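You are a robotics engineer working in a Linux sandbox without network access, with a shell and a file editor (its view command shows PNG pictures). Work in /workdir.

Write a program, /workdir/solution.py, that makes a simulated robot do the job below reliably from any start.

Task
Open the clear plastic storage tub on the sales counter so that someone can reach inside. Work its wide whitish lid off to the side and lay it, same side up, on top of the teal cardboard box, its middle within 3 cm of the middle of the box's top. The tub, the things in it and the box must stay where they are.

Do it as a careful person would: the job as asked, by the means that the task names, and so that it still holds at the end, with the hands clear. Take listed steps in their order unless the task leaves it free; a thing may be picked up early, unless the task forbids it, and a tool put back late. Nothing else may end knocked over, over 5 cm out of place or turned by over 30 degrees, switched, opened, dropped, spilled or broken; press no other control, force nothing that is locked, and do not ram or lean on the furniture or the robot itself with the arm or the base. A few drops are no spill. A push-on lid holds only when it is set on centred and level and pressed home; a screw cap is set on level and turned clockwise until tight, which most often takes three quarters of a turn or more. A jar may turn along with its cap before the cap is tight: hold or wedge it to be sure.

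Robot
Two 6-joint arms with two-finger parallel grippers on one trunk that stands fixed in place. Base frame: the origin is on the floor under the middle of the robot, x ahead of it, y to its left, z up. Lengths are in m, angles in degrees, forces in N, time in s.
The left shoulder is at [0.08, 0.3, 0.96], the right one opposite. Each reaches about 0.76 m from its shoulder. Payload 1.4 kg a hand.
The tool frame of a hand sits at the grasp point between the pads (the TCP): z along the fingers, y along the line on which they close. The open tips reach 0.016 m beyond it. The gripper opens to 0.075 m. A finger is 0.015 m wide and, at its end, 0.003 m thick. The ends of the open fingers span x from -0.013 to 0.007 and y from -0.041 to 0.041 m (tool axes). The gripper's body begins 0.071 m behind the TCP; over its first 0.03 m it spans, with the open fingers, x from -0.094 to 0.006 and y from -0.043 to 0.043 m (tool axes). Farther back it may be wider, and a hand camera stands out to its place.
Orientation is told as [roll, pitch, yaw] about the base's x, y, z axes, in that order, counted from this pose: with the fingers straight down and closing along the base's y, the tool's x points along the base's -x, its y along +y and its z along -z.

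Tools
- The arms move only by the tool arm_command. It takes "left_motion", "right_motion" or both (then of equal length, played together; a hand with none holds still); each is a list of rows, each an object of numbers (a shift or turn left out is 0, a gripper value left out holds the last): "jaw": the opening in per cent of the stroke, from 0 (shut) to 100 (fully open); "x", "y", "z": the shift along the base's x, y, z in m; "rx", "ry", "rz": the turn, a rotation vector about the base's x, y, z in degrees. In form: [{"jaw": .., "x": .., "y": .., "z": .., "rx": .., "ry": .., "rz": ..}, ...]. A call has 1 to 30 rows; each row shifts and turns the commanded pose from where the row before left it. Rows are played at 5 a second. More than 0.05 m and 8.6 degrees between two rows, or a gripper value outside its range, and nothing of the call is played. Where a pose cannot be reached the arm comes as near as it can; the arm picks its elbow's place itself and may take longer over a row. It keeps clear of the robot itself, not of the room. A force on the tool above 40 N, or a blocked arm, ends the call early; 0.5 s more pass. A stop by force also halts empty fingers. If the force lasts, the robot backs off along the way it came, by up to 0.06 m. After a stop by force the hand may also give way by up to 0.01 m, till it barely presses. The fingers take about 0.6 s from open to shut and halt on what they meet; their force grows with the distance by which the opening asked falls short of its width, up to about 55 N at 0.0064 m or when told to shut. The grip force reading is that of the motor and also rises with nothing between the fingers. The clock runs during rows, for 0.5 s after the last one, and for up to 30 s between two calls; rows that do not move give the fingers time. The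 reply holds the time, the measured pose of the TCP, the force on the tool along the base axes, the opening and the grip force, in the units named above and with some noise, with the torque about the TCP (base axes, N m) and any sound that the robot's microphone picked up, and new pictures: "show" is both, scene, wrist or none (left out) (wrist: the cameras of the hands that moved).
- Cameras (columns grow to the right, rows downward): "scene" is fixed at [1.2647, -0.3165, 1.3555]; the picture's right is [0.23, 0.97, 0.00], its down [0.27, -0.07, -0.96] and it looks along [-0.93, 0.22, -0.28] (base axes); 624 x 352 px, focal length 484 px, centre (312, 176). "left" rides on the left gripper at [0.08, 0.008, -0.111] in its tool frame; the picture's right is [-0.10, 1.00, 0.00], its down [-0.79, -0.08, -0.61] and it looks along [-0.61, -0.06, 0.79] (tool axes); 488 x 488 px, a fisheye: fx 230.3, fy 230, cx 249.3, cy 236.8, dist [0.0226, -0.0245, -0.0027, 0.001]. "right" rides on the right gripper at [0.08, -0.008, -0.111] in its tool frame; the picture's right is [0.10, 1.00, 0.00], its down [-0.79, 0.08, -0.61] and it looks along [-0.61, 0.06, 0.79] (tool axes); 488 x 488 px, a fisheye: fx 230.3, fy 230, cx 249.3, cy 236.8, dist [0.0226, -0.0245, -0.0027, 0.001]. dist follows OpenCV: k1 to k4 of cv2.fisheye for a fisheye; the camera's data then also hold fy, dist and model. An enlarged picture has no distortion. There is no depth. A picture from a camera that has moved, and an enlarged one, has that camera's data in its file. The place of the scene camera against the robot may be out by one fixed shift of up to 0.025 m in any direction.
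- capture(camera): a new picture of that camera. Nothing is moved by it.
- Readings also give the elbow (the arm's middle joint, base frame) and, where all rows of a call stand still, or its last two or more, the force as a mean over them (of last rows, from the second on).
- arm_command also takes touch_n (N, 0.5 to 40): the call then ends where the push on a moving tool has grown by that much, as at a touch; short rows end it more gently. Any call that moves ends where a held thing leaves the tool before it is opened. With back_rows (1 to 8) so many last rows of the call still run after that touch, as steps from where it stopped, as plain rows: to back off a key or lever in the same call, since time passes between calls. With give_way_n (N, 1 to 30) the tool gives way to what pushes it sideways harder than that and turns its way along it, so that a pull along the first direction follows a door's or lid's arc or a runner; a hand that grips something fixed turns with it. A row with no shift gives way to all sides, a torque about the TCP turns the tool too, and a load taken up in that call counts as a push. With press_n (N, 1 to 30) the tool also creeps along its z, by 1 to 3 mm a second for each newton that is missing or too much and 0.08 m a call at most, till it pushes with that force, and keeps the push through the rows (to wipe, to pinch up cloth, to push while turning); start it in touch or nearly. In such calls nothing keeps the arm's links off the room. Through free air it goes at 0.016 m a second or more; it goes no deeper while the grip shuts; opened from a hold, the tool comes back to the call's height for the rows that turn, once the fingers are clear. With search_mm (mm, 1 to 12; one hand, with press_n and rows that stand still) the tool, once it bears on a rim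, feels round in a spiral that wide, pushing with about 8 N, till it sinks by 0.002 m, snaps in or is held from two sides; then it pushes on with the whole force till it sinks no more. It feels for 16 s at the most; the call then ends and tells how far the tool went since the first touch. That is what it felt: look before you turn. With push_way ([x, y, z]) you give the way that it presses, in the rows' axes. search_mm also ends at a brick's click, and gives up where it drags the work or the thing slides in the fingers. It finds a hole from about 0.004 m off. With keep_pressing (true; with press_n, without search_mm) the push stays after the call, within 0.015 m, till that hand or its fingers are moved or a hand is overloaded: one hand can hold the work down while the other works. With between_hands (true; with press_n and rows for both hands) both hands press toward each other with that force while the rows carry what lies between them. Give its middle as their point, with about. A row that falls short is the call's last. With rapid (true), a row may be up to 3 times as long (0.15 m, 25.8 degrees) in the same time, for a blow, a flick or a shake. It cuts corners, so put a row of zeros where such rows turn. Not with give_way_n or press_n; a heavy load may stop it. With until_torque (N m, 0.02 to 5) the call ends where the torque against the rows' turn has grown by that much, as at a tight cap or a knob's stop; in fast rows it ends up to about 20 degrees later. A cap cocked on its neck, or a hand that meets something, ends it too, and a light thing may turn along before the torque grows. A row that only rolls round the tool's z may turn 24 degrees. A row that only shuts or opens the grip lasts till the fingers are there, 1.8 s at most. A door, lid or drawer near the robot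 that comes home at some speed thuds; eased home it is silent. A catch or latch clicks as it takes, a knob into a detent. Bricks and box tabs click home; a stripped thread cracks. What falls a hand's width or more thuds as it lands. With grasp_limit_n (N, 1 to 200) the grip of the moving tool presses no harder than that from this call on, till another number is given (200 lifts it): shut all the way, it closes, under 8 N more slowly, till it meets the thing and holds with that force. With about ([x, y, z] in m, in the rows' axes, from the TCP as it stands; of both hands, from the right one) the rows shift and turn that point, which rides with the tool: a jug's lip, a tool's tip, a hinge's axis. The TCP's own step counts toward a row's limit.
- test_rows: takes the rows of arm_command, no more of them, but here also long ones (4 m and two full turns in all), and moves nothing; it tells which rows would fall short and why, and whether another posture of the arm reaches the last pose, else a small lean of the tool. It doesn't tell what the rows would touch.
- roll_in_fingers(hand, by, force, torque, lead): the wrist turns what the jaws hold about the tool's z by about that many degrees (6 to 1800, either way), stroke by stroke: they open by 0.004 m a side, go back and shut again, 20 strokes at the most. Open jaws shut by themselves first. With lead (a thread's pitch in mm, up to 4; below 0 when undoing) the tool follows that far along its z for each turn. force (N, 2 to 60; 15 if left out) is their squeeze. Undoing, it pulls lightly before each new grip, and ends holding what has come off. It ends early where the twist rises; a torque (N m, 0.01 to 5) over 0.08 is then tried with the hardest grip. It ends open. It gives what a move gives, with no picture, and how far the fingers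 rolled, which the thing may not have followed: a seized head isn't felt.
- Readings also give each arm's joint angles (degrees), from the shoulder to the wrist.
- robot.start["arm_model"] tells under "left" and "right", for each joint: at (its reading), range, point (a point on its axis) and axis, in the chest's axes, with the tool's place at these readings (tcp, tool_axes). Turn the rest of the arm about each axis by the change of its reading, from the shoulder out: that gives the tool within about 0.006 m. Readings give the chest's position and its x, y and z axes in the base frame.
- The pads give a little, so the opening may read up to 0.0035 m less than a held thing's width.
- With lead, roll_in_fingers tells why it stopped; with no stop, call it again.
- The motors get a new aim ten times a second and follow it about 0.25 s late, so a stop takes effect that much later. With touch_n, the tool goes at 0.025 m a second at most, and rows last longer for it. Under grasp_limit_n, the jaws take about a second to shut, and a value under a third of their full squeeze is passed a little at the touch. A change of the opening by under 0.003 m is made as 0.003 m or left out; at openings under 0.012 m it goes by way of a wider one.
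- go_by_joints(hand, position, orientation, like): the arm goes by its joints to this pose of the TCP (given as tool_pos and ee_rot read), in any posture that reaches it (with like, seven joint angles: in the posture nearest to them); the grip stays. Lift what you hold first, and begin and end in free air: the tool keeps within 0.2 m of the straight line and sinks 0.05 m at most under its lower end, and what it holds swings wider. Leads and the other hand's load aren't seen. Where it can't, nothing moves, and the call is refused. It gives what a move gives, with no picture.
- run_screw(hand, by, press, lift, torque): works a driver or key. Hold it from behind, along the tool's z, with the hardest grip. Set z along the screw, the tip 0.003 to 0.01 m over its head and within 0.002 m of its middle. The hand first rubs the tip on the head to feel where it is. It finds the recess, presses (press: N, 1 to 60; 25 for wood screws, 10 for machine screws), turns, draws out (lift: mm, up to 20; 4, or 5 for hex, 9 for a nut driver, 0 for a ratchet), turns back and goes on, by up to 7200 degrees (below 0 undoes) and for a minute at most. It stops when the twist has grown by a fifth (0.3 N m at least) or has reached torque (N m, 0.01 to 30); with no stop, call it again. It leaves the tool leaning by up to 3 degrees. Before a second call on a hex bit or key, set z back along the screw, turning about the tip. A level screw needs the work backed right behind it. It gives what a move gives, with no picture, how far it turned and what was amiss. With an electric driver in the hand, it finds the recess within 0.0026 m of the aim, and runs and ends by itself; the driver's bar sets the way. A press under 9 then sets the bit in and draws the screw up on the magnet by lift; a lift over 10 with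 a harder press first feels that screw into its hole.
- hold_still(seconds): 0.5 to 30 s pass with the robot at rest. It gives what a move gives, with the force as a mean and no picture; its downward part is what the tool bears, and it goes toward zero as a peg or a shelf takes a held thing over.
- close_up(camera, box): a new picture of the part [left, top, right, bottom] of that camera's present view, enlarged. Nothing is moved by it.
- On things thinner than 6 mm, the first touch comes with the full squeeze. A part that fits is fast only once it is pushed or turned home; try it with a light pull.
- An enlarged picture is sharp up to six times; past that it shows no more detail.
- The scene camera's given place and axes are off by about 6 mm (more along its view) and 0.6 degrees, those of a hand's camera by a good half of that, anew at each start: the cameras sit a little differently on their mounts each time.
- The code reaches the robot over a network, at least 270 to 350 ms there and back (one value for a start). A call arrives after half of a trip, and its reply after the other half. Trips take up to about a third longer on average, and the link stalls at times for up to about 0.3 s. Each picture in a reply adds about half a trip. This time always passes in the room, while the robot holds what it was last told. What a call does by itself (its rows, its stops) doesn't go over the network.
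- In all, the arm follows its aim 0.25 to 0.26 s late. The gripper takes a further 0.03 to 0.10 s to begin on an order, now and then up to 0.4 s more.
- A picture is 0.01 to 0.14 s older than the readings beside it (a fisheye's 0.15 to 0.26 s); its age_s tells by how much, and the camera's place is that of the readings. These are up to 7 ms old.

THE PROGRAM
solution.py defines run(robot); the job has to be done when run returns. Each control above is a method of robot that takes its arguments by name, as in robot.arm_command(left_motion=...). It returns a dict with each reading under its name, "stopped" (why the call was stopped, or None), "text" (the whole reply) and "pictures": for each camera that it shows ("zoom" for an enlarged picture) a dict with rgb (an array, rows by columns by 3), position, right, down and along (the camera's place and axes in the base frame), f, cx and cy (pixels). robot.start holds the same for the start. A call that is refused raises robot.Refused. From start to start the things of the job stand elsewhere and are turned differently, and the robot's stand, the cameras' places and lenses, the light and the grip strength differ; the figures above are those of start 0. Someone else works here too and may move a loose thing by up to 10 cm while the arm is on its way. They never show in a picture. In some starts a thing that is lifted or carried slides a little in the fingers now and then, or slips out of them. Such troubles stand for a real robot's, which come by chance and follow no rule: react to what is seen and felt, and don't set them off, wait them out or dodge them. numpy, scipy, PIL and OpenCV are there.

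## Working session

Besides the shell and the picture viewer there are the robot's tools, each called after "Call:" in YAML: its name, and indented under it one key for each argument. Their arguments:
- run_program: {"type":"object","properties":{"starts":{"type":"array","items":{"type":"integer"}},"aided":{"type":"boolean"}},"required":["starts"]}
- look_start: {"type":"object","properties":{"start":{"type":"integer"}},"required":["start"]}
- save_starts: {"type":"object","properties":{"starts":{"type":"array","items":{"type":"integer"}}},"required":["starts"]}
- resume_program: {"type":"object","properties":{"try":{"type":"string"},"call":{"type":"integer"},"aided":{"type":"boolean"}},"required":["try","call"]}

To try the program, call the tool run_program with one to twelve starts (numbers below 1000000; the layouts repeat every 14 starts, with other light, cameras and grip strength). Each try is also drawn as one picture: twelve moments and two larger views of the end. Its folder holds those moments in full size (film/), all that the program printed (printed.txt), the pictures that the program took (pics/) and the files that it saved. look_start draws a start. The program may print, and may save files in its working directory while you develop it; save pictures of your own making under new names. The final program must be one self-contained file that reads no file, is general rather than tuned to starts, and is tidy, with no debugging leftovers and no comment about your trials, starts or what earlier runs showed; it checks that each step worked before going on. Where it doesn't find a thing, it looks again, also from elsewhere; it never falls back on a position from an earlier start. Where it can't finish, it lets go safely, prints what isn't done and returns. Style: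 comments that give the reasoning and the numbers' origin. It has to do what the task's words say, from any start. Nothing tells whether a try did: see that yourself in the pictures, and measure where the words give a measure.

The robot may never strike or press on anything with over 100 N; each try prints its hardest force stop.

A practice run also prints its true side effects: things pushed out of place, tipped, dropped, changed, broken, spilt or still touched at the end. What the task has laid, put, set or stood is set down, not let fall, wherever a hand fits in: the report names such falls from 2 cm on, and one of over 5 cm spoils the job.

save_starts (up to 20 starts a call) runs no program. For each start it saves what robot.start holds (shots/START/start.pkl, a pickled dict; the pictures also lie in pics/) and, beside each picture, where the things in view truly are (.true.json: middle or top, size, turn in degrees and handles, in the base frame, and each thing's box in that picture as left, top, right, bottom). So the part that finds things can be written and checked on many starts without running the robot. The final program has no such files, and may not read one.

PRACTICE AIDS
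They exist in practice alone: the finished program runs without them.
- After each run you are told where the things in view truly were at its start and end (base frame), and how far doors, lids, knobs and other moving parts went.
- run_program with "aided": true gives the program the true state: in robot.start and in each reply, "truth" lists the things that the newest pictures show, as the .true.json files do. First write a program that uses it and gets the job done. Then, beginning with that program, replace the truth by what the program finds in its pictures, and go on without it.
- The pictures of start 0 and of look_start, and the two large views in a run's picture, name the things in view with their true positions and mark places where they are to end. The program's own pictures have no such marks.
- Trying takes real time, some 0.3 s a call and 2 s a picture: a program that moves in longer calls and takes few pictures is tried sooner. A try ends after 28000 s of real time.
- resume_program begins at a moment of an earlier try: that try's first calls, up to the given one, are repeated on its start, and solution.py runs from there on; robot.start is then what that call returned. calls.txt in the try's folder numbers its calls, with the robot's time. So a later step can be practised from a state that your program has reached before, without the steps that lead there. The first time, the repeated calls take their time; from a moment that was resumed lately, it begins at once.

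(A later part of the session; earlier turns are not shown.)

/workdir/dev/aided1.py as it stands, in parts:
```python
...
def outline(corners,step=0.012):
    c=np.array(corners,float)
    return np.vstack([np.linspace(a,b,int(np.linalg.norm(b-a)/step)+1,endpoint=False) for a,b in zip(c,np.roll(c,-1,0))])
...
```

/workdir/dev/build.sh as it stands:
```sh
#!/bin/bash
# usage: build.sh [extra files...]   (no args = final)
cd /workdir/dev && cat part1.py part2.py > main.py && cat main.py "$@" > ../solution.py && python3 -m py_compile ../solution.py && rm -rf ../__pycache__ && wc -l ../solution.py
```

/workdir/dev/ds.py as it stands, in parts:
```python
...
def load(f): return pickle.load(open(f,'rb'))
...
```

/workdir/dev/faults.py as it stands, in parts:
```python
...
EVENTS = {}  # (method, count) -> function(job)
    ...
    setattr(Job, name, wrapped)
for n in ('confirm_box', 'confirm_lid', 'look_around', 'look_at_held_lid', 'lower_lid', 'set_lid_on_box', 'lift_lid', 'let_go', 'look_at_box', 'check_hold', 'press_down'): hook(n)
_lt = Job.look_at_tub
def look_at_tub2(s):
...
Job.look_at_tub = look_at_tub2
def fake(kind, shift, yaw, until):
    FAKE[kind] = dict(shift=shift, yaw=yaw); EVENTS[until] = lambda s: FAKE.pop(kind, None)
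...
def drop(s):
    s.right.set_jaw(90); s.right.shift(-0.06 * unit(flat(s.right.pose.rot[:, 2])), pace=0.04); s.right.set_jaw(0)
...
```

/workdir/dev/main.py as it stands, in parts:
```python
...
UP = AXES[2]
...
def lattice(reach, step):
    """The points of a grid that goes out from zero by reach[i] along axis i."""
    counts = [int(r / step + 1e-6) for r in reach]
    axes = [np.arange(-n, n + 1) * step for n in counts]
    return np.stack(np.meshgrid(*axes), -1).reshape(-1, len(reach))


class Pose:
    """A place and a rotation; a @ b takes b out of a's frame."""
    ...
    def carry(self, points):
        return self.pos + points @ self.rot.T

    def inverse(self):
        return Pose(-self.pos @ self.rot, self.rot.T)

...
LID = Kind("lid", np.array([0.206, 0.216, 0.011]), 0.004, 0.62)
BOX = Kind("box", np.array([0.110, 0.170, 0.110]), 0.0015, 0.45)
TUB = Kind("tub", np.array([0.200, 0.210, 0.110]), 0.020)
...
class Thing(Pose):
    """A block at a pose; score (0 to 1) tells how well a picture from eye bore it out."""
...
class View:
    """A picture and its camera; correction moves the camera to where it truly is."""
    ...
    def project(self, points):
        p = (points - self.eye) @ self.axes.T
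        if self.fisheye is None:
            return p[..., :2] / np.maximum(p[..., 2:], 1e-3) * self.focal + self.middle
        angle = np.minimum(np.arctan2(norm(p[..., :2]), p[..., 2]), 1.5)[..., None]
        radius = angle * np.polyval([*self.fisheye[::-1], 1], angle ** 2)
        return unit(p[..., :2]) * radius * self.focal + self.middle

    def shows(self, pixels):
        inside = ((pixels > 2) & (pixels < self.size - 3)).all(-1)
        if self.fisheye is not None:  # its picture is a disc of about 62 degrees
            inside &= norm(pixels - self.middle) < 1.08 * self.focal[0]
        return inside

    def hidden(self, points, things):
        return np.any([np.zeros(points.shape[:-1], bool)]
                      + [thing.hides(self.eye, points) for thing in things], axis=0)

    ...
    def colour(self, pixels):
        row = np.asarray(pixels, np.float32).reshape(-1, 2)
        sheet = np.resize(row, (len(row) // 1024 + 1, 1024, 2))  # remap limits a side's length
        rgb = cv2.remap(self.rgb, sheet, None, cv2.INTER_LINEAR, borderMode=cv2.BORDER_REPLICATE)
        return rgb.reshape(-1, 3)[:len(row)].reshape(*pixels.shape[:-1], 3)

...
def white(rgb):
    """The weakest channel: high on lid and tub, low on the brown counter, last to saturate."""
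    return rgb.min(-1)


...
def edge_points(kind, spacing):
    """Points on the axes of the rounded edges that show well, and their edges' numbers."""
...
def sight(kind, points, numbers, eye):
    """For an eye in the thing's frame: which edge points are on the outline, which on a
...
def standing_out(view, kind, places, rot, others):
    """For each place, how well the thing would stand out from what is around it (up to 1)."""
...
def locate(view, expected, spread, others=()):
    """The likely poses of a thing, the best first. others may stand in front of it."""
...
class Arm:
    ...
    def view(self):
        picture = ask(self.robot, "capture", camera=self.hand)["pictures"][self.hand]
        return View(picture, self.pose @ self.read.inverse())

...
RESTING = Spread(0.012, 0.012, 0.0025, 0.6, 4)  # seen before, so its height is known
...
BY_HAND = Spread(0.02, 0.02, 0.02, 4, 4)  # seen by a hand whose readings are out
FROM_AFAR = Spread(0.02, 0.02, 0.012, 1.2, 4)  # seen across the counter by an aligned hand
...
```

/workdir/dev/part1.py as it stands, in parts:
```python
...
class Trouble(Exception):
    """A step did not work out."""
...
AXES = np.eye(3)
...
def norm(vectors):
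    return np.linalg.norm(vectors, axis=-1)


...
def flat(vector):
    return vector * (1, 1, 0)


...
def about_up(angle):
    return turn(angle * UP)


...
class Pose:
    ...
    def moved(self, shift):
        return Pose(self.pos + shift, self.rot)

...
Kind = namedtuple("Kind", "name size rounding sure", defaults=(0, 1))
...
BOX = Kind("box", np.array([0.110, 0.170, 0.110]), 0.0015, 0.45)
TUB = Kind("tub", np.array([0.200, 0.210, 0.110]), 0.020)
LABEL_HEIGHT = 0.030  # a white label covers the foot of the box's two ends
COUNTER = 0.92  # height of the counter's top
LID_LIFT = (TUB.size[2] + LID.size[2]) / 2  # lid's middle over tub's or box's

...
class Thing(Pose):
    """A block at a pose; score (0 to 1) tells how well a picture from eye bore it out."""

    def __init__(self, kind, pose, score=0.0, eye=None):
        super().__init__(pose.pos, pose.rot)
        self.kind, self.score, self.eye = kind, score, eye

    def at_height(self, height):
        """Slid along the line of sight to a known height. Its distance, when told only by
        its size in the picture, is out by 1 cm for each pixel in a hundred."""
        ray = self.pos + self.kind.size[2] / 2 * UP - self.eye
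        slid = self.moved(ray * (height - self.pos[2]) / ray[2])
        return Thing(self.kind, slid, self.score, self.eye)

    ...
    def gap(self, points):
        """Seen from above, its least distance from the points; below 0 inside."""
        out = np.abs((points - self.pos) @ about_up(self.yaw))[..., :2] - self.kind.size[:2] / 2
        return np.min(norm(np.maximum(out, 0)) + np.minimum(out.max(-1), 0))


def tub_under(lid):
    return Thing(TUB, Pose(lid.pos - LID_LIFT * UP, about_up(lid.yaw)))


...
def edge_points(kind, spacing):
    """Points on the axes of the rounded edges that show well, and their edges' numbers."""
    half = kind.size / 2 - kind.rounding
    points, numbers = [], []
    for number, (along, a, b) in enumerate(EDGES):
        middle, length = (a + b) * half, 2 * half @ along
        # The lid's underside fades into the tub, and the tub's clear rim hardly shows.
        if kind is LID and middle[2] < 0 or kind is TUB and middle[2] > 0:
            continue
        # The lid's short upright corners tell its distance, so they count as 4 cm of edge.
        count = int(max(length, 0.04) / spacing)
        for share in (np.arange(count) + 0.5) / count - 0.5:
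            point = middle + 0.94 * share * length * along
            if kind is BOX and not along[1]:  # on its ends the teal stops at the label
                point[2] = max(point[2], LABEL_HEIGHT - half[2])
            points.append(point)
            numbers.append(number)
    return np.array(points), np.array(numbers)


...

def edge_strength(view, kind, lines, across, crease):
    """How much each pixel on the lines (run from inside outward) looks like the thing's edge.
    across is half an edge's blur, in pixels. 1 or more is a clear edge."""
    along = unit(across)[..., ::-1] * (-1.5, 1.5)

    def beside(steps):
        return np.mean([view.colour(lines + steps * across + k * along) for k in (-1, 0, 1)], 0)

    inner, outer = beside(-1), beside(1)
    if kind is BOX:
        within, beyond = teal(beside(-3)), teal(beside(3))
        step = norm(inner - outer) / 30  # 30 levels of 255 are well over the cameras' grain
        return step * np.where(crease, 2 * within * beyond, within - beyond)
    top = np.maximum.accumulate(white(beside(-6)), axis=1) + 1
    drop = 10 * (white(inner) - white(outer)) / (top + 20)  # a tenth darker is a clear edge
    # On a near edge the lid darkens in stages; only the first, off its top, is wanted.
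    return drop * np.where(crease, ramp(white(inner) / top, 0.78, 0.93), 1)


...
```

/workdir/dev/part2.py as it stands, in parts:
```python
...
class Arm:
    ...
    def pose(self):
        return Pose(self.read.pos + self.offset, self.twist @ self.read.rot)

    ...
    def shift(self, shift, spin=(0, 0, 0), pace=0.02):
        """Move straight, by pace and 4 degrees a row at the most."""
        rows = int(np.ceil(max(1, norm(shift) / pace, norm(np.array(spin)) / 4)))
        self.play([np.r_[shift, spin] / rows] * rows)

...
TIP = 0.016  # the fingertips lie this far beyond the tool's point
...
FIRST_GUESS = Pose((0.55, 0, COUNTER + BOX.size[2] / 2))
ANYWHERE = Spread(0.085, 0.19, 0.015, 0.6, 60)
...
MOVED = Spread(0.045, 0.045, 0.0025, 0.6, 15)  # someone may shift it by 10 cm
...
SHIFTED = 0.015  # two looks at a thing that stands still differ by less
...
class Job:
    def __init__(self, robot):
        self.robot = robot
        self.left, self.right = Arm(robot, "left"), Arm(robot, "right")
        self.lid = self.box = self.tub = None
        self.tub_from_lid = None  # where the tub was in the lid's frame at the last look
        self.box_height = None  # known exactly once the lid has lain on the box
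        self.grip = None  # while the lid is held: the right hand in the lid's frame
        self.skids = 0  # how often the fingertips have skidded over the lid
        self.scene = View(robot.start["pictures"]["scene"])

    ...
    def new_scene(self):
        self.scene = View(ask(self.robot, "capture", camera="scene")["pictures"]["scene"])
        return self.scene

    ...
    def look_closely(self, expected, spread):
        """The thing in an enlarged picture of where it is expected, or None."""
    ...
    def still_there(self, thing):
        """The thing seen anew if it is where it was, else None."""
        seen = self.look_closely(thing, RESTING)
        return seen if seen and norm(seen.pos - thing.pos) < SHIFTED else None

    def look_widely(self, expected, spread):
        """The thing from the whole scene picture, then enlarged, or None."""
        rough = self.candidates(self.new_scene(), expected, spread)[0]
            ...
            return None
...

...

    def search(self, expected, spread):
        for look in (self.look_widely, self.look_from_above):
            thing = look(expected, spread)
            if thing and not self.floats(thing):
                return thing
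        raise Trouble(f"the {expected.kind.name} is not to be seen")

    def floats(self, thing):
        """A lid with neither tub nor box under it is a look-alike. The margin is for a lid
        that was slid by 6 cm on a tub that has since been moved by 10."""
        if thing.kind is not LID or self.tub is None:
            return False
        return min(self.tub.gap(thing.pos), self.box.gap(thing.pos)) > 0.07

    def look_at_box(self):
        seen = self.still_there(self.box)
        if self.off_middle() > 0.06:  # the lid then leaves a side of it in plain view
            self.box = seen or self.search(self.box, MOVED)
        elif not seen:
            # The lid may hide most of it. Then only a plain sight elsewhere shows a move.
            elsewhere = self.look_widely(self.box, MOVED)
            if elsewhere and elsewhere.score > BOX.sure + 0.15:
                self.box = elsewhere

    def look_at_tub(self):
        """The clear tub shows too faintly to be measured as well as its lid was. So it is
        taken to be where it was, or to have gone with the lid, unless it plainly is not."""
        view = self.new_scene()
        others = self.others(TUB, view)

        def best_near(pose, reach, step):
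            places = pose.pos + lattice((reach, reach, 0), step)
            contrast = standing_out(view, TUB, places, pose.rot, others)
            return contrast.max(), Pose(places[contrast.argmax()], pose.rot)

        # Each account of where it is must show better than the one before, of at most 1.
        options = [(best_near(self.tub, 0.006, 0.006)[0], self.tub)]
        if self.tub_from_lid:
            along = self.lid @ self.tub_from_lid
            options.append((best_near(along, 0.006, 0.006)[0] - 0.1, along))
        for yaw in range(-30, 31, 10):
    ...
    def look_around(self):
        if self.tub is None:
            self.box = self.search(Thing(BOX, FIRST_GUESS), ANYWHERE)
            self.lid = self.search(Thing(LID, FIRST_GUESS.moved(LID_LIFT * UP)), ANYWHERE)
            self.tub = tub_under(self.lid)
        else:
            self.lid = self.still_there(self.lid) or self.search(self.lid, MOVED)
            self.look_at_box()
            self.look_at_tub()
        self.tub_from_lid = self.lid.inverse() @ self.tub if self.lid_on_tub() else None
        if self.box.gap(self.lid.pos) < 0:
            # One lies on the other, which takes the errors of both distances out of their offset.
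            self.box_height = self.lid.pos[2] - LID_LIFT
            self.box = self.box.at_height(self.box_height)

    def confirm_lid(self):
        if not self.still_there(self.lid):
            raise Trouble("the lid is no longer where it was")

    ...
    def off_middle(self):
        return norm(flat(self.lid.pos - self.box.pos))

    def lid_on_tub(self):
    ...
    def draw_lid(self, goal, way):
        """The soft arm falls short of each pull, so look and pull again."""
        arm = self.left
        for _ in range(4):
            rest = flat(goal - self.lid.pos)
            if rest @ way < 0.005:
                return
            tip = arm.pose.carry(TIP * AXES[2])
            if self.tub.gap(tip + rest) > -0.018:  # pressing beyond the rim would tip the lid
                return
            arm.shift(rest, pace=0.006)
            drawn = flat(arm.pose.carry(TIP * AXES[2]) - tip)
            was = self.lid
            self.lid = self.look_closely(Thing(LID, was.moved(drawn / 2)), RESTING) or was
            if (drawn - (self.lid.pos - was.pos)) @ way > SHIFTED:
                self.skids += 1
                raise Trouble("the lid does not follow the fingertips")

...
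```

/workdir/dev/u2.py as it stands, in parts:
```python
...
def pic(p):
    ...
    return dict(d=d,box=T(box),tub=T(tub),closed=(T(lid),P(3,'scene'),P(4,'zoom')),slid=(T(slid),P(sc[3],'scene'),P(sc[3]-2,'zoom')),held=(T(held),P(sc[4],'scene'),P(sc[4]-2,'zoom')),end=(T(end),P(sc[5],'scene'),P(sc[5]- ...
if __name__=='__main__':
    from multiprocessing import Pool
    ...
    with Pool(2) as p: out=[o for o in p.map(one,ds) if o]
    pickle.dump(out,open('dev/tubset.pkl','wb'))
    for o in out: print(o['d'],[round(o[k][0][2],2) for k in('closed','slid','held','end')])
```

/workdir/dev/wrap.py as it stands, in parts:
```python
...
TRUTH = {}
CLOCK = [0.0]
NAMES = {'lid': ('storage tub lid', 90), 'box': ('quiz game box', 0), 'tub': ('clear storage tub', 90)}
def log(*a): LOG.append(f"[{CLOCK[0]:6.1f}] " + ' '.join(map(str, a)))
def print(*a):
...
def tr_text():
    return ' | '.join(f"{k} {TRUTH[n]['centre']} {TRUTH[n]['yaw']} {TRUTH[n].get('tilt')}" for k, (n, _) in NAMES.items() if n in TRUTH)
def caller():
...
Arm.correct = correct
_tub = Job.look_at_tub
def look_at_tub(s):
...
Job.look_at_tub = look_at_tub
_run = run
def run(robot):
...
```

```bash
cd /workdir; cat > dev/u5.py <<'E'
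import sys, pickle, numpy as np
sys.path.insert(0,'dev')
from u2 import *
np.set_printoptions(precision=2,suppress=True,linewidth=200)
def ratio(view, lid, others, inward=0.015, down=0.02):
    points, numbers = edge_points(LID, 0.01)
    near = sight(LID, points, numbers, lid.inverse().carry(view.eye))[1]
    edge = lid.carry(points[near])
    top = lid.carry(points[near]*(0.8,0.8,1)); low = edge - down*UP
    pt,pl=view.project(top),view.project(low)
    ok=view.shows(pt)&view.shows(pl)&~view.hidden(low,others)
    if ok.sum()<3: return np.nan
    return np.median(white(view.colour(pt))[ok]/(white(view.colour(pl))[ok]+1))
def one(o):
    Th=lambda k,t: Thing(k,Pose(t[0],t[1]),t[2])
    box,tub=Th(BOX,o['box']),Th(TUB,o['tub'])
    closed=Th(LID,o['closed'][0])
    s=o['d'][9:].ljust(12)
    v=View(pic(o['end'][1]))
    so=lambda v,f: standing_out(v,LID,f.pos[None],f.rot,[box])[0]
    for sp in (RESTING,FROM_AFAR):
        f=locate(v,closed,sp,[box])[0]
        s+=f" open {so(v,f):.2f} {ratio(v,f,[box]):.2f}"
    for k in ('closed','slid','held','end'):
        lid=Th(LID,o[k][0]); v=View(pic(o[k][2]))
        s+=f" |{so(v,lid):.2f} {ratio(v,lid,[box]):.2f}"
    for h,k in (('left','closed'),('right','slid')):
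        p=sorted(glob.glob(o['d']+f'/pics/*_{h}.png'))[1]
        v=View(pic(p)); f=locate(v,Th(LID,o[k][0]),BY_HAND,[box])[0]
        s+=f" |{h} {f.score:.2f} {so(v,f):.2f} {ratio(v,f,[box]):.2f}"
    return s
if __name__=='__main__':
    from multiprocessing import Pool
    D=pickle.load(open('dev/tubset.pkl','rb'))[1:]
    with Pool(2) as p:
        for s in p.imap(one,D): print(s)
E
time OMP_NUM_THREADS=1 python3 dev/u5.py
```

```text
start102     open 0.25 0.98 open 0.29 0.97 |0.99 1.84 |0.98 2.10 |0.84 nan |0.92 6.10 |left 0.89 0.93 1.14 |right 0.92 0.89 1.56
start103     open 0.38 0.96 open 0.43 0.95 |0.92 2.07 |1.00 2.08 |0.88 2.31 |1.00 11.75 |left 0.94 1.00 1.34 |right 0.93 0.93 1.70
start110     open 0.53 0.77 open 0.54 0.77 |1.00 2.07 |1.00 2.05 |0.98 2.10 |1.00 5.52 |left 0.88 0.96 1.39 |right 0.94 0.93 1.42
start1001    open 0.35 0.39 open 0.33 0.39 |0.90 1.58 |1.00 1.46 |0.92 1.17 |1.00 4.89 |left 0.93 0.93 1.01 |right 0.95 0.90 1.43
start1003    open 0.19 0.99 open 0.14 1.05 |1.00 2.21 |0.99 1.69 |0.87 3.47 |0.97 2.75 |left 0.95 1.00 1.01 |right 0.94 0.87 1.44
start1004    open 0.28 0.98 open 0.30 1.01 |0.93 1.90 |0.92 1.84 |0.83 5.25 |1.00 5.83 |left 0.93 0.96 1.01 |right 0.95 0.72 0.88
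start1005    open -0.05 0.94 open 0.02 0.93 |0.95 2.00 |0.91 1.92 |0.96 2.58 |1.00 5.19 |left 0.94 1.00 1.04 |right 0.98 0.87 2.27
start1006    open 0.44 0.92 open 0.43 0.93 |0.96 2.13 |1.00 2.03 |0.92 5.66 |1.00 4.07 |left 0.90 0.99 1.39 |right 0.96 0.99 1.59
start1007    open 0.01 0.94 open -0.02 0.93 |0.93 2.13 |0.88 2.01 |0.95 2.33 |1.00 4.69 |left 0.89 0.97 1.04 |right 0.96 1.00 1.55
start1008    open 0.23 0.76 open 0.27 0.80 |1.00 2.19 |1.00 2.15 |0.96 2.49 |1.00 7.71 |left 0.93 0.97 1.07 |right 0.90 0.79 2.01
start1010    open -0.01 0.75 open -0.02 0.75 |0.92 2.41 |1.00 2.04 |0.92 2.68 |1.00 3.83 |left 0.94 1.00 1.05 |right 0.95 0.83 1.68
start1011    open 0.33 1.11 open 0.38 1.10 |0.92 2.10 |1.00 2.12 |0.91 2.44 |1.00 4.67 |left 0.93 0.95 1.02 |right 0.95 0.89 1.68
start1100    open 0.21 0.76 open 0.06 0.79 |1.00 2.51 |1.00 1.94 |0.84 2.88 |1.00 7.08 |left 0.91 0.97 1.08 |right 0.93 0.93 2.53
start1101    open 0.62 0.97 open 0.62 1.01 |1.00 1.78 |1.00 1.79 |0.96 1.79 |1.00 6.26 |left 0.95 0.98 1.03 |right 0.92 0.89 1.68
start1102    open -0.03 0.99 open -0.07 0.99 |0.89 2.17 |0.84 2.11 |0.83 2.44 |1.00 3.97 |left 0.90 0.96 1.07 |right 0.98 0.97 1.68
start1103    open -0.09 0.66 open -0.11 0.66 |0.90 1.86 |0.93 1.41 |1.00 2.38 |0.99 4.18 |left 0.91 0.97 1.12 |right 0.96 0.90 1.36
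start2002    open 0.48 0.82 open 0.65 0.89 |1.00 2.42 |1.00 4.07 |0.92 2.35 |1.00 5.48 |left 0.95 0.97 1.03 |right 0.92 0.85 1.68
start2003    open 0.43 0.82 open 0.62 0.77 |1.00 2.12 |1.00 2.10 |0.93 2.15 |1.00 6.02 |left 0.86 0.95 1.19 |right 0.95 0.93 1.50
start2005    open 0.56 0.80 open 0.72 0.79 |1.00 1.96 |1.00 2.05 |1.00 2.33 |1.00 4.57 |left 0.95 1.00 1.00 |right 0.92 0.93 1.79
start2007    open 0.23 0.98 open 0.24 0.99 |1.00 1.92 |1.00 1.80 |0.94 4.86 |0.97 3.73 |left 0.95 1.00 1.01 |right 0.88 0.94 1.47
start2008    open 0.18 0.87 open 0.15 0.86 |0.93 2.34 |1.00 1.81 |0.85 2.59 |1.00 5.91 |left 0.94 0.97 1.13 |right 0.98 0.88 2.06
start2010    open 0.52 0.93 open 0.37 0.74 |1.00 1.96 |1.00 3.12 |1.00 2.28 |0.83 3.50 |left 0.97 1.00 1.03 |right 0.92 0.97 1.74
start2011    open 0.33 0.62 open 0.54 0.68 |1.00 2.27 |1.00 2.00 |0.73 7.36 |1.00 2.86 |left 0.95 1.00 nan |right 0.76 0.94 1.46
start2012    open 0.68 0.74 open 0.62 0.74 |1.00 2.33 |1.00 1.90 |0.75 7.41 |1.00 2.89 |left 0.96 1.00 1.01 |right 0.96 1.00 1.63
start2013    open 0.62 0.75 open 0.67 0.71 |1.00 2.10 |1.00 2.67 |0.95 2.11 |1.00 5.42 |left 0.97 1.00 nan |right 0.98 0.87 2.17
start123456  open 0.49 1.16 open 0.53 1.13 |1.00 2.24 |1.00 1.81 |0.77 6.15 |1.00 3.31 |left 0.90 0.95 1.20 |right 0.97 0.93 1.46
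start2014    open -0.04 0.94 open 0.56 0.62 |1.00 1.82 |1.00 1.87 |0.90 1.92 |1.00 4.48 |left 0.89 0.96 1.03 |right 0.97 0.97 1.63
start250001  open 0.59 1.21 open 0.65 1.00 |0.92 1.98 |1.00 1.84 |0.89 2.47 |1.00 5.91 |left 0.97 1.00 1.01 |right 0.93 0.91 1.72
start31415   open 0.21 0.80 open 0.22 0.78 |0.89 1.83 |0.91 1.99 |0.83 3.12 |1.00 3.92 |left 0.94 0.99 1.02 |right 0.95 0.93 1.28
start333331  open 0.52 0.46 open 0.66 0.51 |1.00 2.09 |1.00 3.44 |0.92 2.20 |1.00 5.20 |left 0.94 1.00 1.03 |right 0.88 0.89 1.51
start48271   open 0.40 1.01 open 0.41 0.83 |1.00 1.98 |1.00 2.61 |1.00 1.99 |0.97 6.52 |left 0.95 1.00 1.00 |right 0.95 0.91 2.01
start654321  open 0.45 0.92 open 0.63 0.85 |1.00 2.28 |1.00 2.27 |0.91 2.30 |1.00 3.56 |left 0.97 1.00 0.99 |right 0.97 0.90 1.32
start77777   open 0.46 0.76 open 0.68 0.72 |1.00 2.05 |1.00 3.91 |0.65 2.14 |1.00 4.37 |left 0.95 1.00 1.02 |right 0.95 1.00 1.52
start808080  open 0.05 0.79 open 0.04 0.79 |0.96 1.98 |0.99 1.85 |0.89 2.98 |0.98 9.42 |left 0.93 1.00 1.01 |right 0.86 0.89 1.44
start999983  open 0.51 0.88 open 0.50 0.89 |1.00 1.46 |1.00 1.81 |0.90 6.92 |1.00 2.30 |left 0.96 0.99 1.00 |right 0.94 0.97 1.85
start4200    open 0.23 0.36 open 0.49 0.53 |1.00 2.14 |1.00 1.78 |0.76 2.91 |1.00 2.45 |left 0.92 0.97 1.06 |right 0.97 0.94 1.63
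start4201    open 0.29 0.64 open 0.50 0.79 |1.00 2.28 |1.00 1.83 |0.69 6.22 |1.00 2.48 |left 0.91 1.00 nan |right 0.98 0.96 2.04
start4202    open 0.43 0.97 open 0.42 0.95 |1.00 1.79 |1.00 1.72 |1.00 3.02 |1.00 8.01 |left 0.96 1.00 1.00 |right 0.74 0.48 0.96
start4203    open 0.33 0.99 open 0.46 1.00 |0.97 2.08 |1.00 1.96 |0.93 2.78 |1.00 4.13 |left 0.91 0.97 1.07 |right 0.87 0.93 1.60
start4205    open 0.31 0.94 open 0.35 1.06 |0.95 2.09 |1.00 2.09 |0.84 3.30 |1.00 7.57 |left 0.97 1.00 1.03 |right 0.89 0.86 1.70
start4206    open 0.43 0.96 open 0.37 0.93 |0.97 2.06 |1.00 1.96 |0.91 2.73 |0.82 6.00 |left 0.91 0.96 1.02 |right 0.97 0.93 1.56
start4207    open 0.28 0.81 open 0.23 0.87 |1.00 2.00 |1.00 1.99 |0.97 7.22 |1.00 5.01 |left 0.96 0.99 1.15 |right 0.97 0.86 2.26
start4208    open 0.45 0.88 open 0.43 0.87 |1.00 2.12 |1.00 1.97 |1.00 2.53 |0.80 4.76 |left 0.90 0.96 1.08 |right 0.95 0.96 1.53
start4209    open 0.28 0.76 open 0.24 0.70 |1.00 2.27 |1.00 2.06 |0.90 2.91 |1.00 2.99 |left 0.96 1.00 1.00 |right 0.95 0.92 1.51
start4210    open 0.17 0.64 open 0.06 0.50 |1.00 2.12 |1.00 1.87 |0.77 2.86 |1.00 3.31 |left 0.95 0.96 1.05 |right 0.96 0.94 1.97
real	1m26.866s
user	2m48.284s
sys	0m0.400s
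```

```bash
cd /workdir; cat > dev/u6.py <<'E'
import sys, pickle, numpy as np
sys.path.insert(0,'dev')
from u2 import *
np.set_printoptions(precision=2,suppress=True,linewidth=200)
def shade(view, lid):
    top=lid.carry(np.c_[0.28*LID.size[0]*lattice((1,1),1),np.full(9,LID.size[2]/2)])
    return np.median(white(view.colour(view.project(top))))
def one(o):
    Th=lambda k,t: Thing(k,Pose(t[0],t[1]),t[2])
    closed=Th(LID,o['closed'][0])
    s0=shade(View(pic(o['closed'][2])),closed)
    s=o['d'][9:].ljust(12)+f" {s0:.0f} open {shade(View(pic(o['end'][1])),closed)/s0:.2f}"
    for k in ('closed','slid','held','end'):
        lid=Th(LID,o[k][0])
        s+=f" |{shade(View(pic(o[k][1])),lid)/s0:.2f} {shade(View(pic(o[k][2])),lid)/s0:.2f}"
    z=sorted(glob.glob(o['d']+'/pics/*_zoom.png'))
    s+=' hover '+' '.join(f"{shade(View(pic(p)),closed)/s0:.2f}" for p in z[2:5])
    return s
if __name__=='__main__':
    D=pickle.load(open('dev/tubset.pkl','rb'))[1:]
    for s in map(one,D): print(s)
E
time OMP_NUM_THREADS=1 python3 dev/u6.py
```

```text
start102     195 open 0.63 |1.11 1.00 |1.07 0.88 |1.12 0.90 |1.29 1.02 hover 0.89 0.82 0.75
start103     203 open 0.52 |1.11 1.00 |1.09 0.79 |1.11 0.81 |1.14 0.84 hover 0.82 0.75 0.66
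start110     211 open 0.56 |1.10 1.00 |1.09 0.85 |1.10 0.86 |1.20 0.93 hover 0.89 0.84 0.71
start1001    238 open 0.71 |1.06 1.00 |1.06 0.92 |1.06 0.95 |1.06 0.99 hover 0.92 0.87 0.76
start1003    230 open 0.61 |1.10 1.00 |1.11 0.97 |1.10 1.00 |1.11 0.99 hover 1.03 0.99 0.82
start1004    185 open 0.64 |1.16 1.00 |1.12 0.89 |1.18 0.94 |1.15 0.92 hover 0.93 0.87 0.77
start1005    231 open 0.54 |1.06 1.00 |1.05 0.84 |1.06 0.85 |1.10 0.88 hover 0.85 0.82 0.71
start1006    223 open 0.52 |1.03 1.00 |1.02 0.97 |1.05 0.99 |1.09 1.04 hover 1.06 1.03 0.78
start1007    192 open 0.51 |1.12 1.00 |1.15 0.86 |1.15 0.88 |1.13 0.93 hover 0.93 0.88 0.71
start1008    206 open 0.50 |1.15 1.00 |1.14 0.86 |1.15 0.88 |1.13 0.91 hover 0.87 0.84 0.70
start1010    206 open 0.47 |1.19 1.00 |1.17 1.05 |1.20 1.10 |1.06 1.03 hover 1.09 1.05 0.87
start1011    192 open 0.59 |1.09 1.00 |1.07 0.86 |1.10 0.89 |1.12 0.89 hover 0.89 0.86 0.69
start1100    211 open 0.59 |1.16 1.00 |1.15 1.07 |1.15 1.03 |1.17 0.96 hover 1.03 1.09 0.83
start1101    211 open 0.67 |1.12 1.00 |1.12 0.83 |1.13 0.84 |1.15 0.90 hover 0.84 0.81 0.73
start1102    211 open 0.55 |1.11 1.00 |1.07 0.84 |1.09 0.89 |1.13 0.90 hover 0.90 0.88 0.63
start1103    223 open 0.51 |1.07 1.00 |1.06 0.83 |1.07 0.85 |1.09 0.89 hover 0.86 0.81 0.70
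start2002    211 open 0.52 |1.17 1.00 |1.16 1.07 |1.21 1.11 |1.19 1.14 hover 1.11 1.07 0.83
start2003    222 open 0.49 |1.10 1.00 |1.09 0.86 |1.09 0.86 |1.11 0.93 hover 0.86 0.83 0.72
start2005    198 open 0.54 |1.18 1.00 |1.15 0.89 |1.18 0.92 |1.26 0.97 hover 0.92 0.87 0.73
start2007    234 open 0.45 |0.99 1.00 |0.95 0.93 |0.99 0.95 |1.00 0.95 hover 0.96 0.92 0.98
start2008    209 open 0.41 |1.07 1.00 |1.04 0.83 |1.02 0.83 |1.01 0.92 hover 0.92 0.86 0.68
start2010    219 open 0.50 |1.01 1.00 |0.99 0.94 |1.03 0.96 |1.06 1.05 hover 0.96 0.92 0.80
start2011    215 open 0.66 |1.18 1.00 |1.18 0.99 |1.18 1.05 |1.18 0.96 hover 1.03 1.03 0.80
start2012    192 open 0.53 |1.09 1.00 |1.09 1.03 |1.12 1.05 |1.13 1.02 hover 1.00 0.98 0.83
start2013    199 open 0.57 |1.15 1.00 |1.13 0.89 |1.16 0.91 |1.20 0.96 hover 0.90 0.84 0.74
start123456  247 open 0.64 |1.03 1.00 |1.03 1.00 |1.03 1.03 |1.03 1.01 hover 1.00 0.96 0.78
start2014    203 open 0.61 |1.08 1.00 |1.09 0.85 |1.11 0.87 |1.13 0.94 hover 0.87 0.83 0.76
start250001  206 open 0.55 |1.11 1.00 |1.10 0.85 |1.13 0.88 |1.14 0.91 hover 0.88 0.80 0.72
start31415   165 open 0.62 |1.16 1.00 |1.15 0.93 |1.15 0.95 |1.24 1.01 hover 0.97 0.94 0.82
start333331  205 open 0.54 |1.14 1.00 |1.08 0.85 |1.11 0.87 |1.15 0.92 hover 0.87 0.83 0.77
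start48271   188 open 0.66 |1.22 1.00 |1.21 0.98 |1.22 1.00 |1.35 1.12 hover 1.03 0.97 0.88
start654321  195 open 0.52 |1.14 1.00 |1.11 0.87 |1.14 0.89 |1.22 0.95 hover 0.89 0.83 0.74
start77777   212 open 0.52 |1.09 1.00 |1.06 0.86 |1.09 0.95 |1.11 0.91 hover 0.86 0.83 0.68
start808080  242 open 0.54 |1.05 1.00 |1.03 0.89 |1.05 0.90 |1.05 0.92 hover 0.92 0.86 0.71
start999983  241 open 0.60 |1.05 1.00 |1.05 0.95 |1.05 0.95 |1.05 0.98 hover 0.95 0.98 0.90
start4200    203 open 0.74 |1.09 1.00 |1.09 0.96 |1.09 0.97 |1.09 1.03 hover 1.01 0.96 0.76
start4201    254 open 0.66 |1.00 1.00 |1.00 1.00 |1.00 1.00 |1.00 1.00 hover 1.00 1.00 0.84
start4202    188 open 0.73 |1.25 1.00 |1.25 0.97 |1.23 0.96 |1.20 0.92 hover 0.93 0.90 0.79
start4203    184 open 0.60 |1.18 1.00 |1.21 0.84 |1.22 0.88 |1.20 0.89 hover 0.87 0.84 0.69
start4205    213 open 0.56 |1.11 1.00 |1.09 0.81 |1.11 0.83 |1.09 0.86 hover 0.87 0.80 0.87
start4206    201 open 0.52 |1.14 1.00 |1.08 0.84 |1.07 0.85 |1.13 0.93 hover 0.91 0.85 0.71
start4207    231 open 0.52 |0.95 1.00 |0.93 0.90 |0.95 0.93 |1.03 0.95 hover 0.92 0.86 0.82
start4208    224 open 0.63 |1.13 1.00 |1.13 0.98 |1.14 0.99 |1.13 1.07 hover 0.99 0.96 0.87
start4209    226 open 0.56 |1.13 1.00 |1.11 0.91 |1.11 0.95 |1.13 1.03 hover 0.96 0.90 0.75
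start4210    207 open 0.58 |1.13 1.00 |1.14 0.91 |1.15 0.94 |1.10 1.02 hover 0.97 0.93 0.76
real	0m7.867s
user	0m6.416s
sys	0m1.269s
```

```bash
cd /workdir/dev; python3 - <<'E'
import re
p1=open('part1.py').read(); p2=open('part2.py').read()
def rep(s,a,b):
    assert s.count(a)==1,(s.count(a),a)
    return s.replace(a,b)

p1=rep(p1,'''TUB = Kind("tub", np.array([0.200, 0.210, 0.110]), 0.020)
''','''TUB = Kind("tub", np.array([0.200, 0.210, 0.110]), 0.020)
# Of the clear tub only the rim, a thin bright line, shows well enough to be fitted.
RIM = Kind("rim", np.array([0.200, 0.210, 0.002]), 0.001, 0.68)
''')
p1=rep(p1,'''def tub_under(lid):
    return Thing(TUB, Pose(lid.pos - LID_LIFT * UP, about_up(lid.yaw)))
''','''def tub_under(top):
    """The tub on which a lid, or its rim, would sit squarely."""
    lift = (TUB.size[2] + top.kind.size[2]) / 2
    return Thing(TUB, Pose(top.pos - lift * UP, about_up(top.yaw)))


def rim_of(tub):
    return Thing(RIM, tub.moved((TUB.size[2] + RIM.size[2]) / 2 * UP))
''')
p1=rep(p1,'''        # The lid's underside fades into the tub, and the tub's clear rim hardly shows.
''','''        # The lid's underside fades into the tub, and a closed tub's top is under the lid.
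''')
p1=rep(p1,'''def edge_strength(''','''def hollow(view, lid):
    """Whether a seeming lid is only the open tub, whose rim has the same outline. A lid's top
    is 1.4 or more times as bright as what is below its near edges, the tub's inside 1.2 at most."""
    points, numbers = edge_points(LID, 0.01)
    near = points[sight(LID, points, numbers, lid.inverse().carry(view.eye))[1]]
    top, below = view.project(lid.carry(0.8 * near)), view.project(lid.carry(near) - 0.02 * UP)
    ratios = (white(view.colour(top)) / (white(view.colour(below)) + 1))[view.shows(below)]
    return len(ratios) > 0 and np.median(ratios) < 1.27


def edge_strength(''')
p1=rep(p1,'lid.carry(0.8 * near)','lid.carry(near * (0.8, 0.8, 1))')
p1=rep(p1,'''    top, below = view.project(lid.carry(near * (0.8, 0.8, 1))), view.project(lid.carry(near) - 0.02 * UP)
''','''    top = view.project(lid.carry(near * (0.8, 0.8, 1)))
    below = view.project(lid.carry(near) - 0.02 * UP)
''')
p1=rep(p1,'''    """A block at a pose; score (0 to 1) tells how well a picture from eye bore it out."""
''','''    """A block at a pose. score tells how well a picture from eye bore it out (up to 1);
    a pose that is only reckoned has none."""
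''')

p2=rep(p2,'''        self.tub_from_lid = None  # where the tub was in the lid's frame at the last look
''','')
a=p2.index('    def search(self'); b=p2.index('    def confirm_lid')
p2=p2[:a]+'''    def search(self, expected, spread):
        for look in (self.look_widely, self.look_from_above):
            thing = look(expected, spread)
            if thing and not self.is_look_alike(thing):
                return thing
        raise Trouble(f"the {expected.kind.name} is not to be seen")

    def is_look_alike(self, thing):
        """Whether a seeming lid is the open tub, or has neither tub nor box under it. The margin
        is for a lid that was slid by 6 cm on a tub that has since been moved by 10."""
        if thing.kind is not LID or self.tub is None:
            return False
        if self.tub.gap(thing.pos) < 0:
            return hollow(self.new_scene(), thing)
        return min(self.tub.gap(thing.pos), self.box.gap(thing.pos)) > 0.07

    def look_at_lid(self):
        was, seen = self.lid, self.still_there(self.lid)
        self.lid = seen if seen and not self.is_look_alike(seen) else self.search(was, MOVED)
        # A lid that has moved on the tub since it was seen, with no hand of ours at it,
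        # has been moved with the tub, unless the tub's rim still shows in its old place.
        if was.score and self.tub.gap(was.pos) < 0 and norm(self.lid.pos - was.pos) > SHIFTED:
            if not self.still_there(rim_of(self.tub)):
                self.tub = Thing(TUB, self.lid @ was.inverse() @ self.tub)

    def look_at_box(self):
        seen = self.still_there(self.box)
        if self.off_middle() > 0.06:  # the lid then leaves a side of it in plain view
            self.box = seen or self.search(self.box, MOVED)
        elif not seen:
            # The lid may hide most of it. Then only a plain sight elsewhere shows a move.
            elsewhere = self.look_widely(self.box, MOVED)
            if elsewhere and elsewhere.score > BOX.sure + 0.15:
                self.box = elsewhere

    def look_at_open_tub(self):
        """It is taken to be where it was, unless its rim shows elsewhere and not there."""
        rim = rim_of(self.tub)
        if not self.still_there(rim) and (elsewhere := self.look_widely(rim, MOVED)):
            self.tub = tub_under(elsewhere)

    def look_around(self):
        if self.tub is None:
            self.box = self.search(Thing(BOX, FIRST_GUESS), ANYWHERE)
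            self.lid = self.search(Thing(LID, FIRST_GUESS.moved(LID_LIFT * UP)), ANYWHERE)
            self.tub = tub_under(self.lid)
            return
        self.look_at_lid()
        self.look_at_box()
        if not self.lid_on_tub():
            self.look_at_open_tub()
        if self.box.gap(self.lid.pos) < 0:
            # One lies on the other, which takes the errors of both distances out of their offset.
            self.box_height = self.lid.pos[2] - LID_LIFT
            self.box = self.box.at_height(self.box_height)

'''+p2[b:]
p2=rep(p2,'''            arm.shift(rest, pace=0.006)
            drawn = flat(arm.pose.carry(TIP * AXES[2]) - tip)
            was = self.lid
            self.lid = self.look_closely(Thing(LID, was.moved(drawn / 2)), RESTING) or was
            if (drawn - (self.lid.pos - was.pos)) @ way > SHIFTED:
''','''            was, self.lid = self.lid, Thing(LID, self.lid.moved(rest / 2))  # until it is seen
            arm.shift(rest, pace=0.006)
            drawn = flat(arm.pose.carry(TIP * AXES[2]) - tip)
            seen = self.look_closely(self.lid, RESTING)
            if seen is None:
                raise Trouble("the lid is not to be seen under the hand")
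            self.lid = seen
            if (drawn - (seen.pos - was.pos)) @ way > SHIFTED:
''')
p2=rep(p2,'self.look_at_tub()\n                    self.set_lid','self.look_at_open_tub()\n                    self.set_lid')
open('part1.py','w').write(p1); open('part2.py','w').write(p2)

w=open('wrap.py').read()
w=rep(w,"'tub': ('clear storage tub', 90)}","'tub': ('clear storage tub', 90), 'rim': ('clear storage tub', 90)}")
a=w.index('_tub = Job.look_at_tub'); b=w.index('_run = run')
w=w[:a]+'''def watch(name):
    orig = getattr(Job, name)
    def wrapped(s):
        was = s.tub; orig(s)
        if norm(was.pos - s.tub.pos) > 1e-4: print('tub CHANGED', was.pos, s.tub.pos, round(s.tub.yaw, 1))
    setattr(Job, name, wrapped)
watch('look_at_lid'); watch('look_at_open_tub')
_hollow = hollow
def hollow(view, lid):
    h = _hollow(view, lid)
    if h: print('HOLLOW', lid.pos, round(lid.score, 2))
    return h
'''+w[b:]
w=rep(w,"for k, (n, _) in NAMES.items() if n in TRUTH)","for k, (n, _) in NAMES.items() if n in TRUTH and k != 'rim')")
open('wrap.py','w').write(w)
f=open('faults.py').read()
a=f.index('_lt = Job.look_at_tub'); b=f.index('def fake(')
open('faults.py','w').write(f[:a]+f[b:])
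E
grep -n "tub_from_lid\|look_at_tub\|floats" part?.py; ./build.sh wrap.py
```

```text
1179 ../solution.py
```

```bash
cd /workdir/dev; sed -i "s/'check_hold', 'press_down'): hook(n)/'check_hold', 'press_down', 'take_lid', 'advance', 'draw_lid'): hook(n)/" faults.py
cat > sc4.py <<'E'
def believe(shift, yaw, lid=True, tub=True):
    def ev(s):
        c = Pose(s.tub.pos); e = Pose(c.pos + (*shift, 0), about_up(yaw)) @ c.inverse()
        if lid: s.lid = Thing(LID, e @ s.lid, 0.95, s.lid.eye)
        if tub: s.tub = Thing(TUB, e @ s.tub)
    return ev
def closed_belief(s): s.lid = Thing(LID, Pose(flat(s.tub.pos) + s.lid.pos[2] * UP, s.lid.rot), 0.95, s.lid.eye)
def throw_away(s):
    s.right.shift(np.array([-0.2, 0, 0.0])); drop(s)
def scenario(n):
    if n == 0: print('D tub moved on the way'); fake('lid', (0.04, 0.09), 15, ('confirm_lid', 1))
    if n == 1: print('E tub moved just before the touch'); fake('lid', (-0.07, 0.04), -10, ('confirm_lid', 2))
    if n == 2: print('N tub moved with the slid lid'); EVENTS['advance', 2] = believe((0.05, 0.06), 10)
    if n == 3: print('O only the lid moved'); EVENTS['look_around', 2] = closed_belief
    if n == 5: print('P open tub moved'); EVENTS['lift_lid', 1] = believe((0.03, 0.08), -10, lid=False)
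    if n == 6: print('Q lid lost'); EVENTS['set_lid_on_box', 1] = throw_away
    if n == 7: print('N2 tub moved along the slide'); EVENTS['advance', 2] = believe((0.0, 0.04), 0)
    if n == 8: print('G dropped on the tub'); EVENTS['look_at_held_lid', 1] = drop
    if n == 9: print('O only the lid moved'); EVENTS['look_around', 2] = closed_belief
    if n == 10: print('C box 3.5 cm off after release'); fake('box', (0.0, -0.035), 0, ('look_around', 3))
    if n == 11: print('P2 open tub moved'); EVENTS['lift_lid', 1] = believe((-0.06, 0.0), 0, lid=False)
E
./build.sh wrap.py faults.py sc4.py
```

```text
1252 ../solution.py
```

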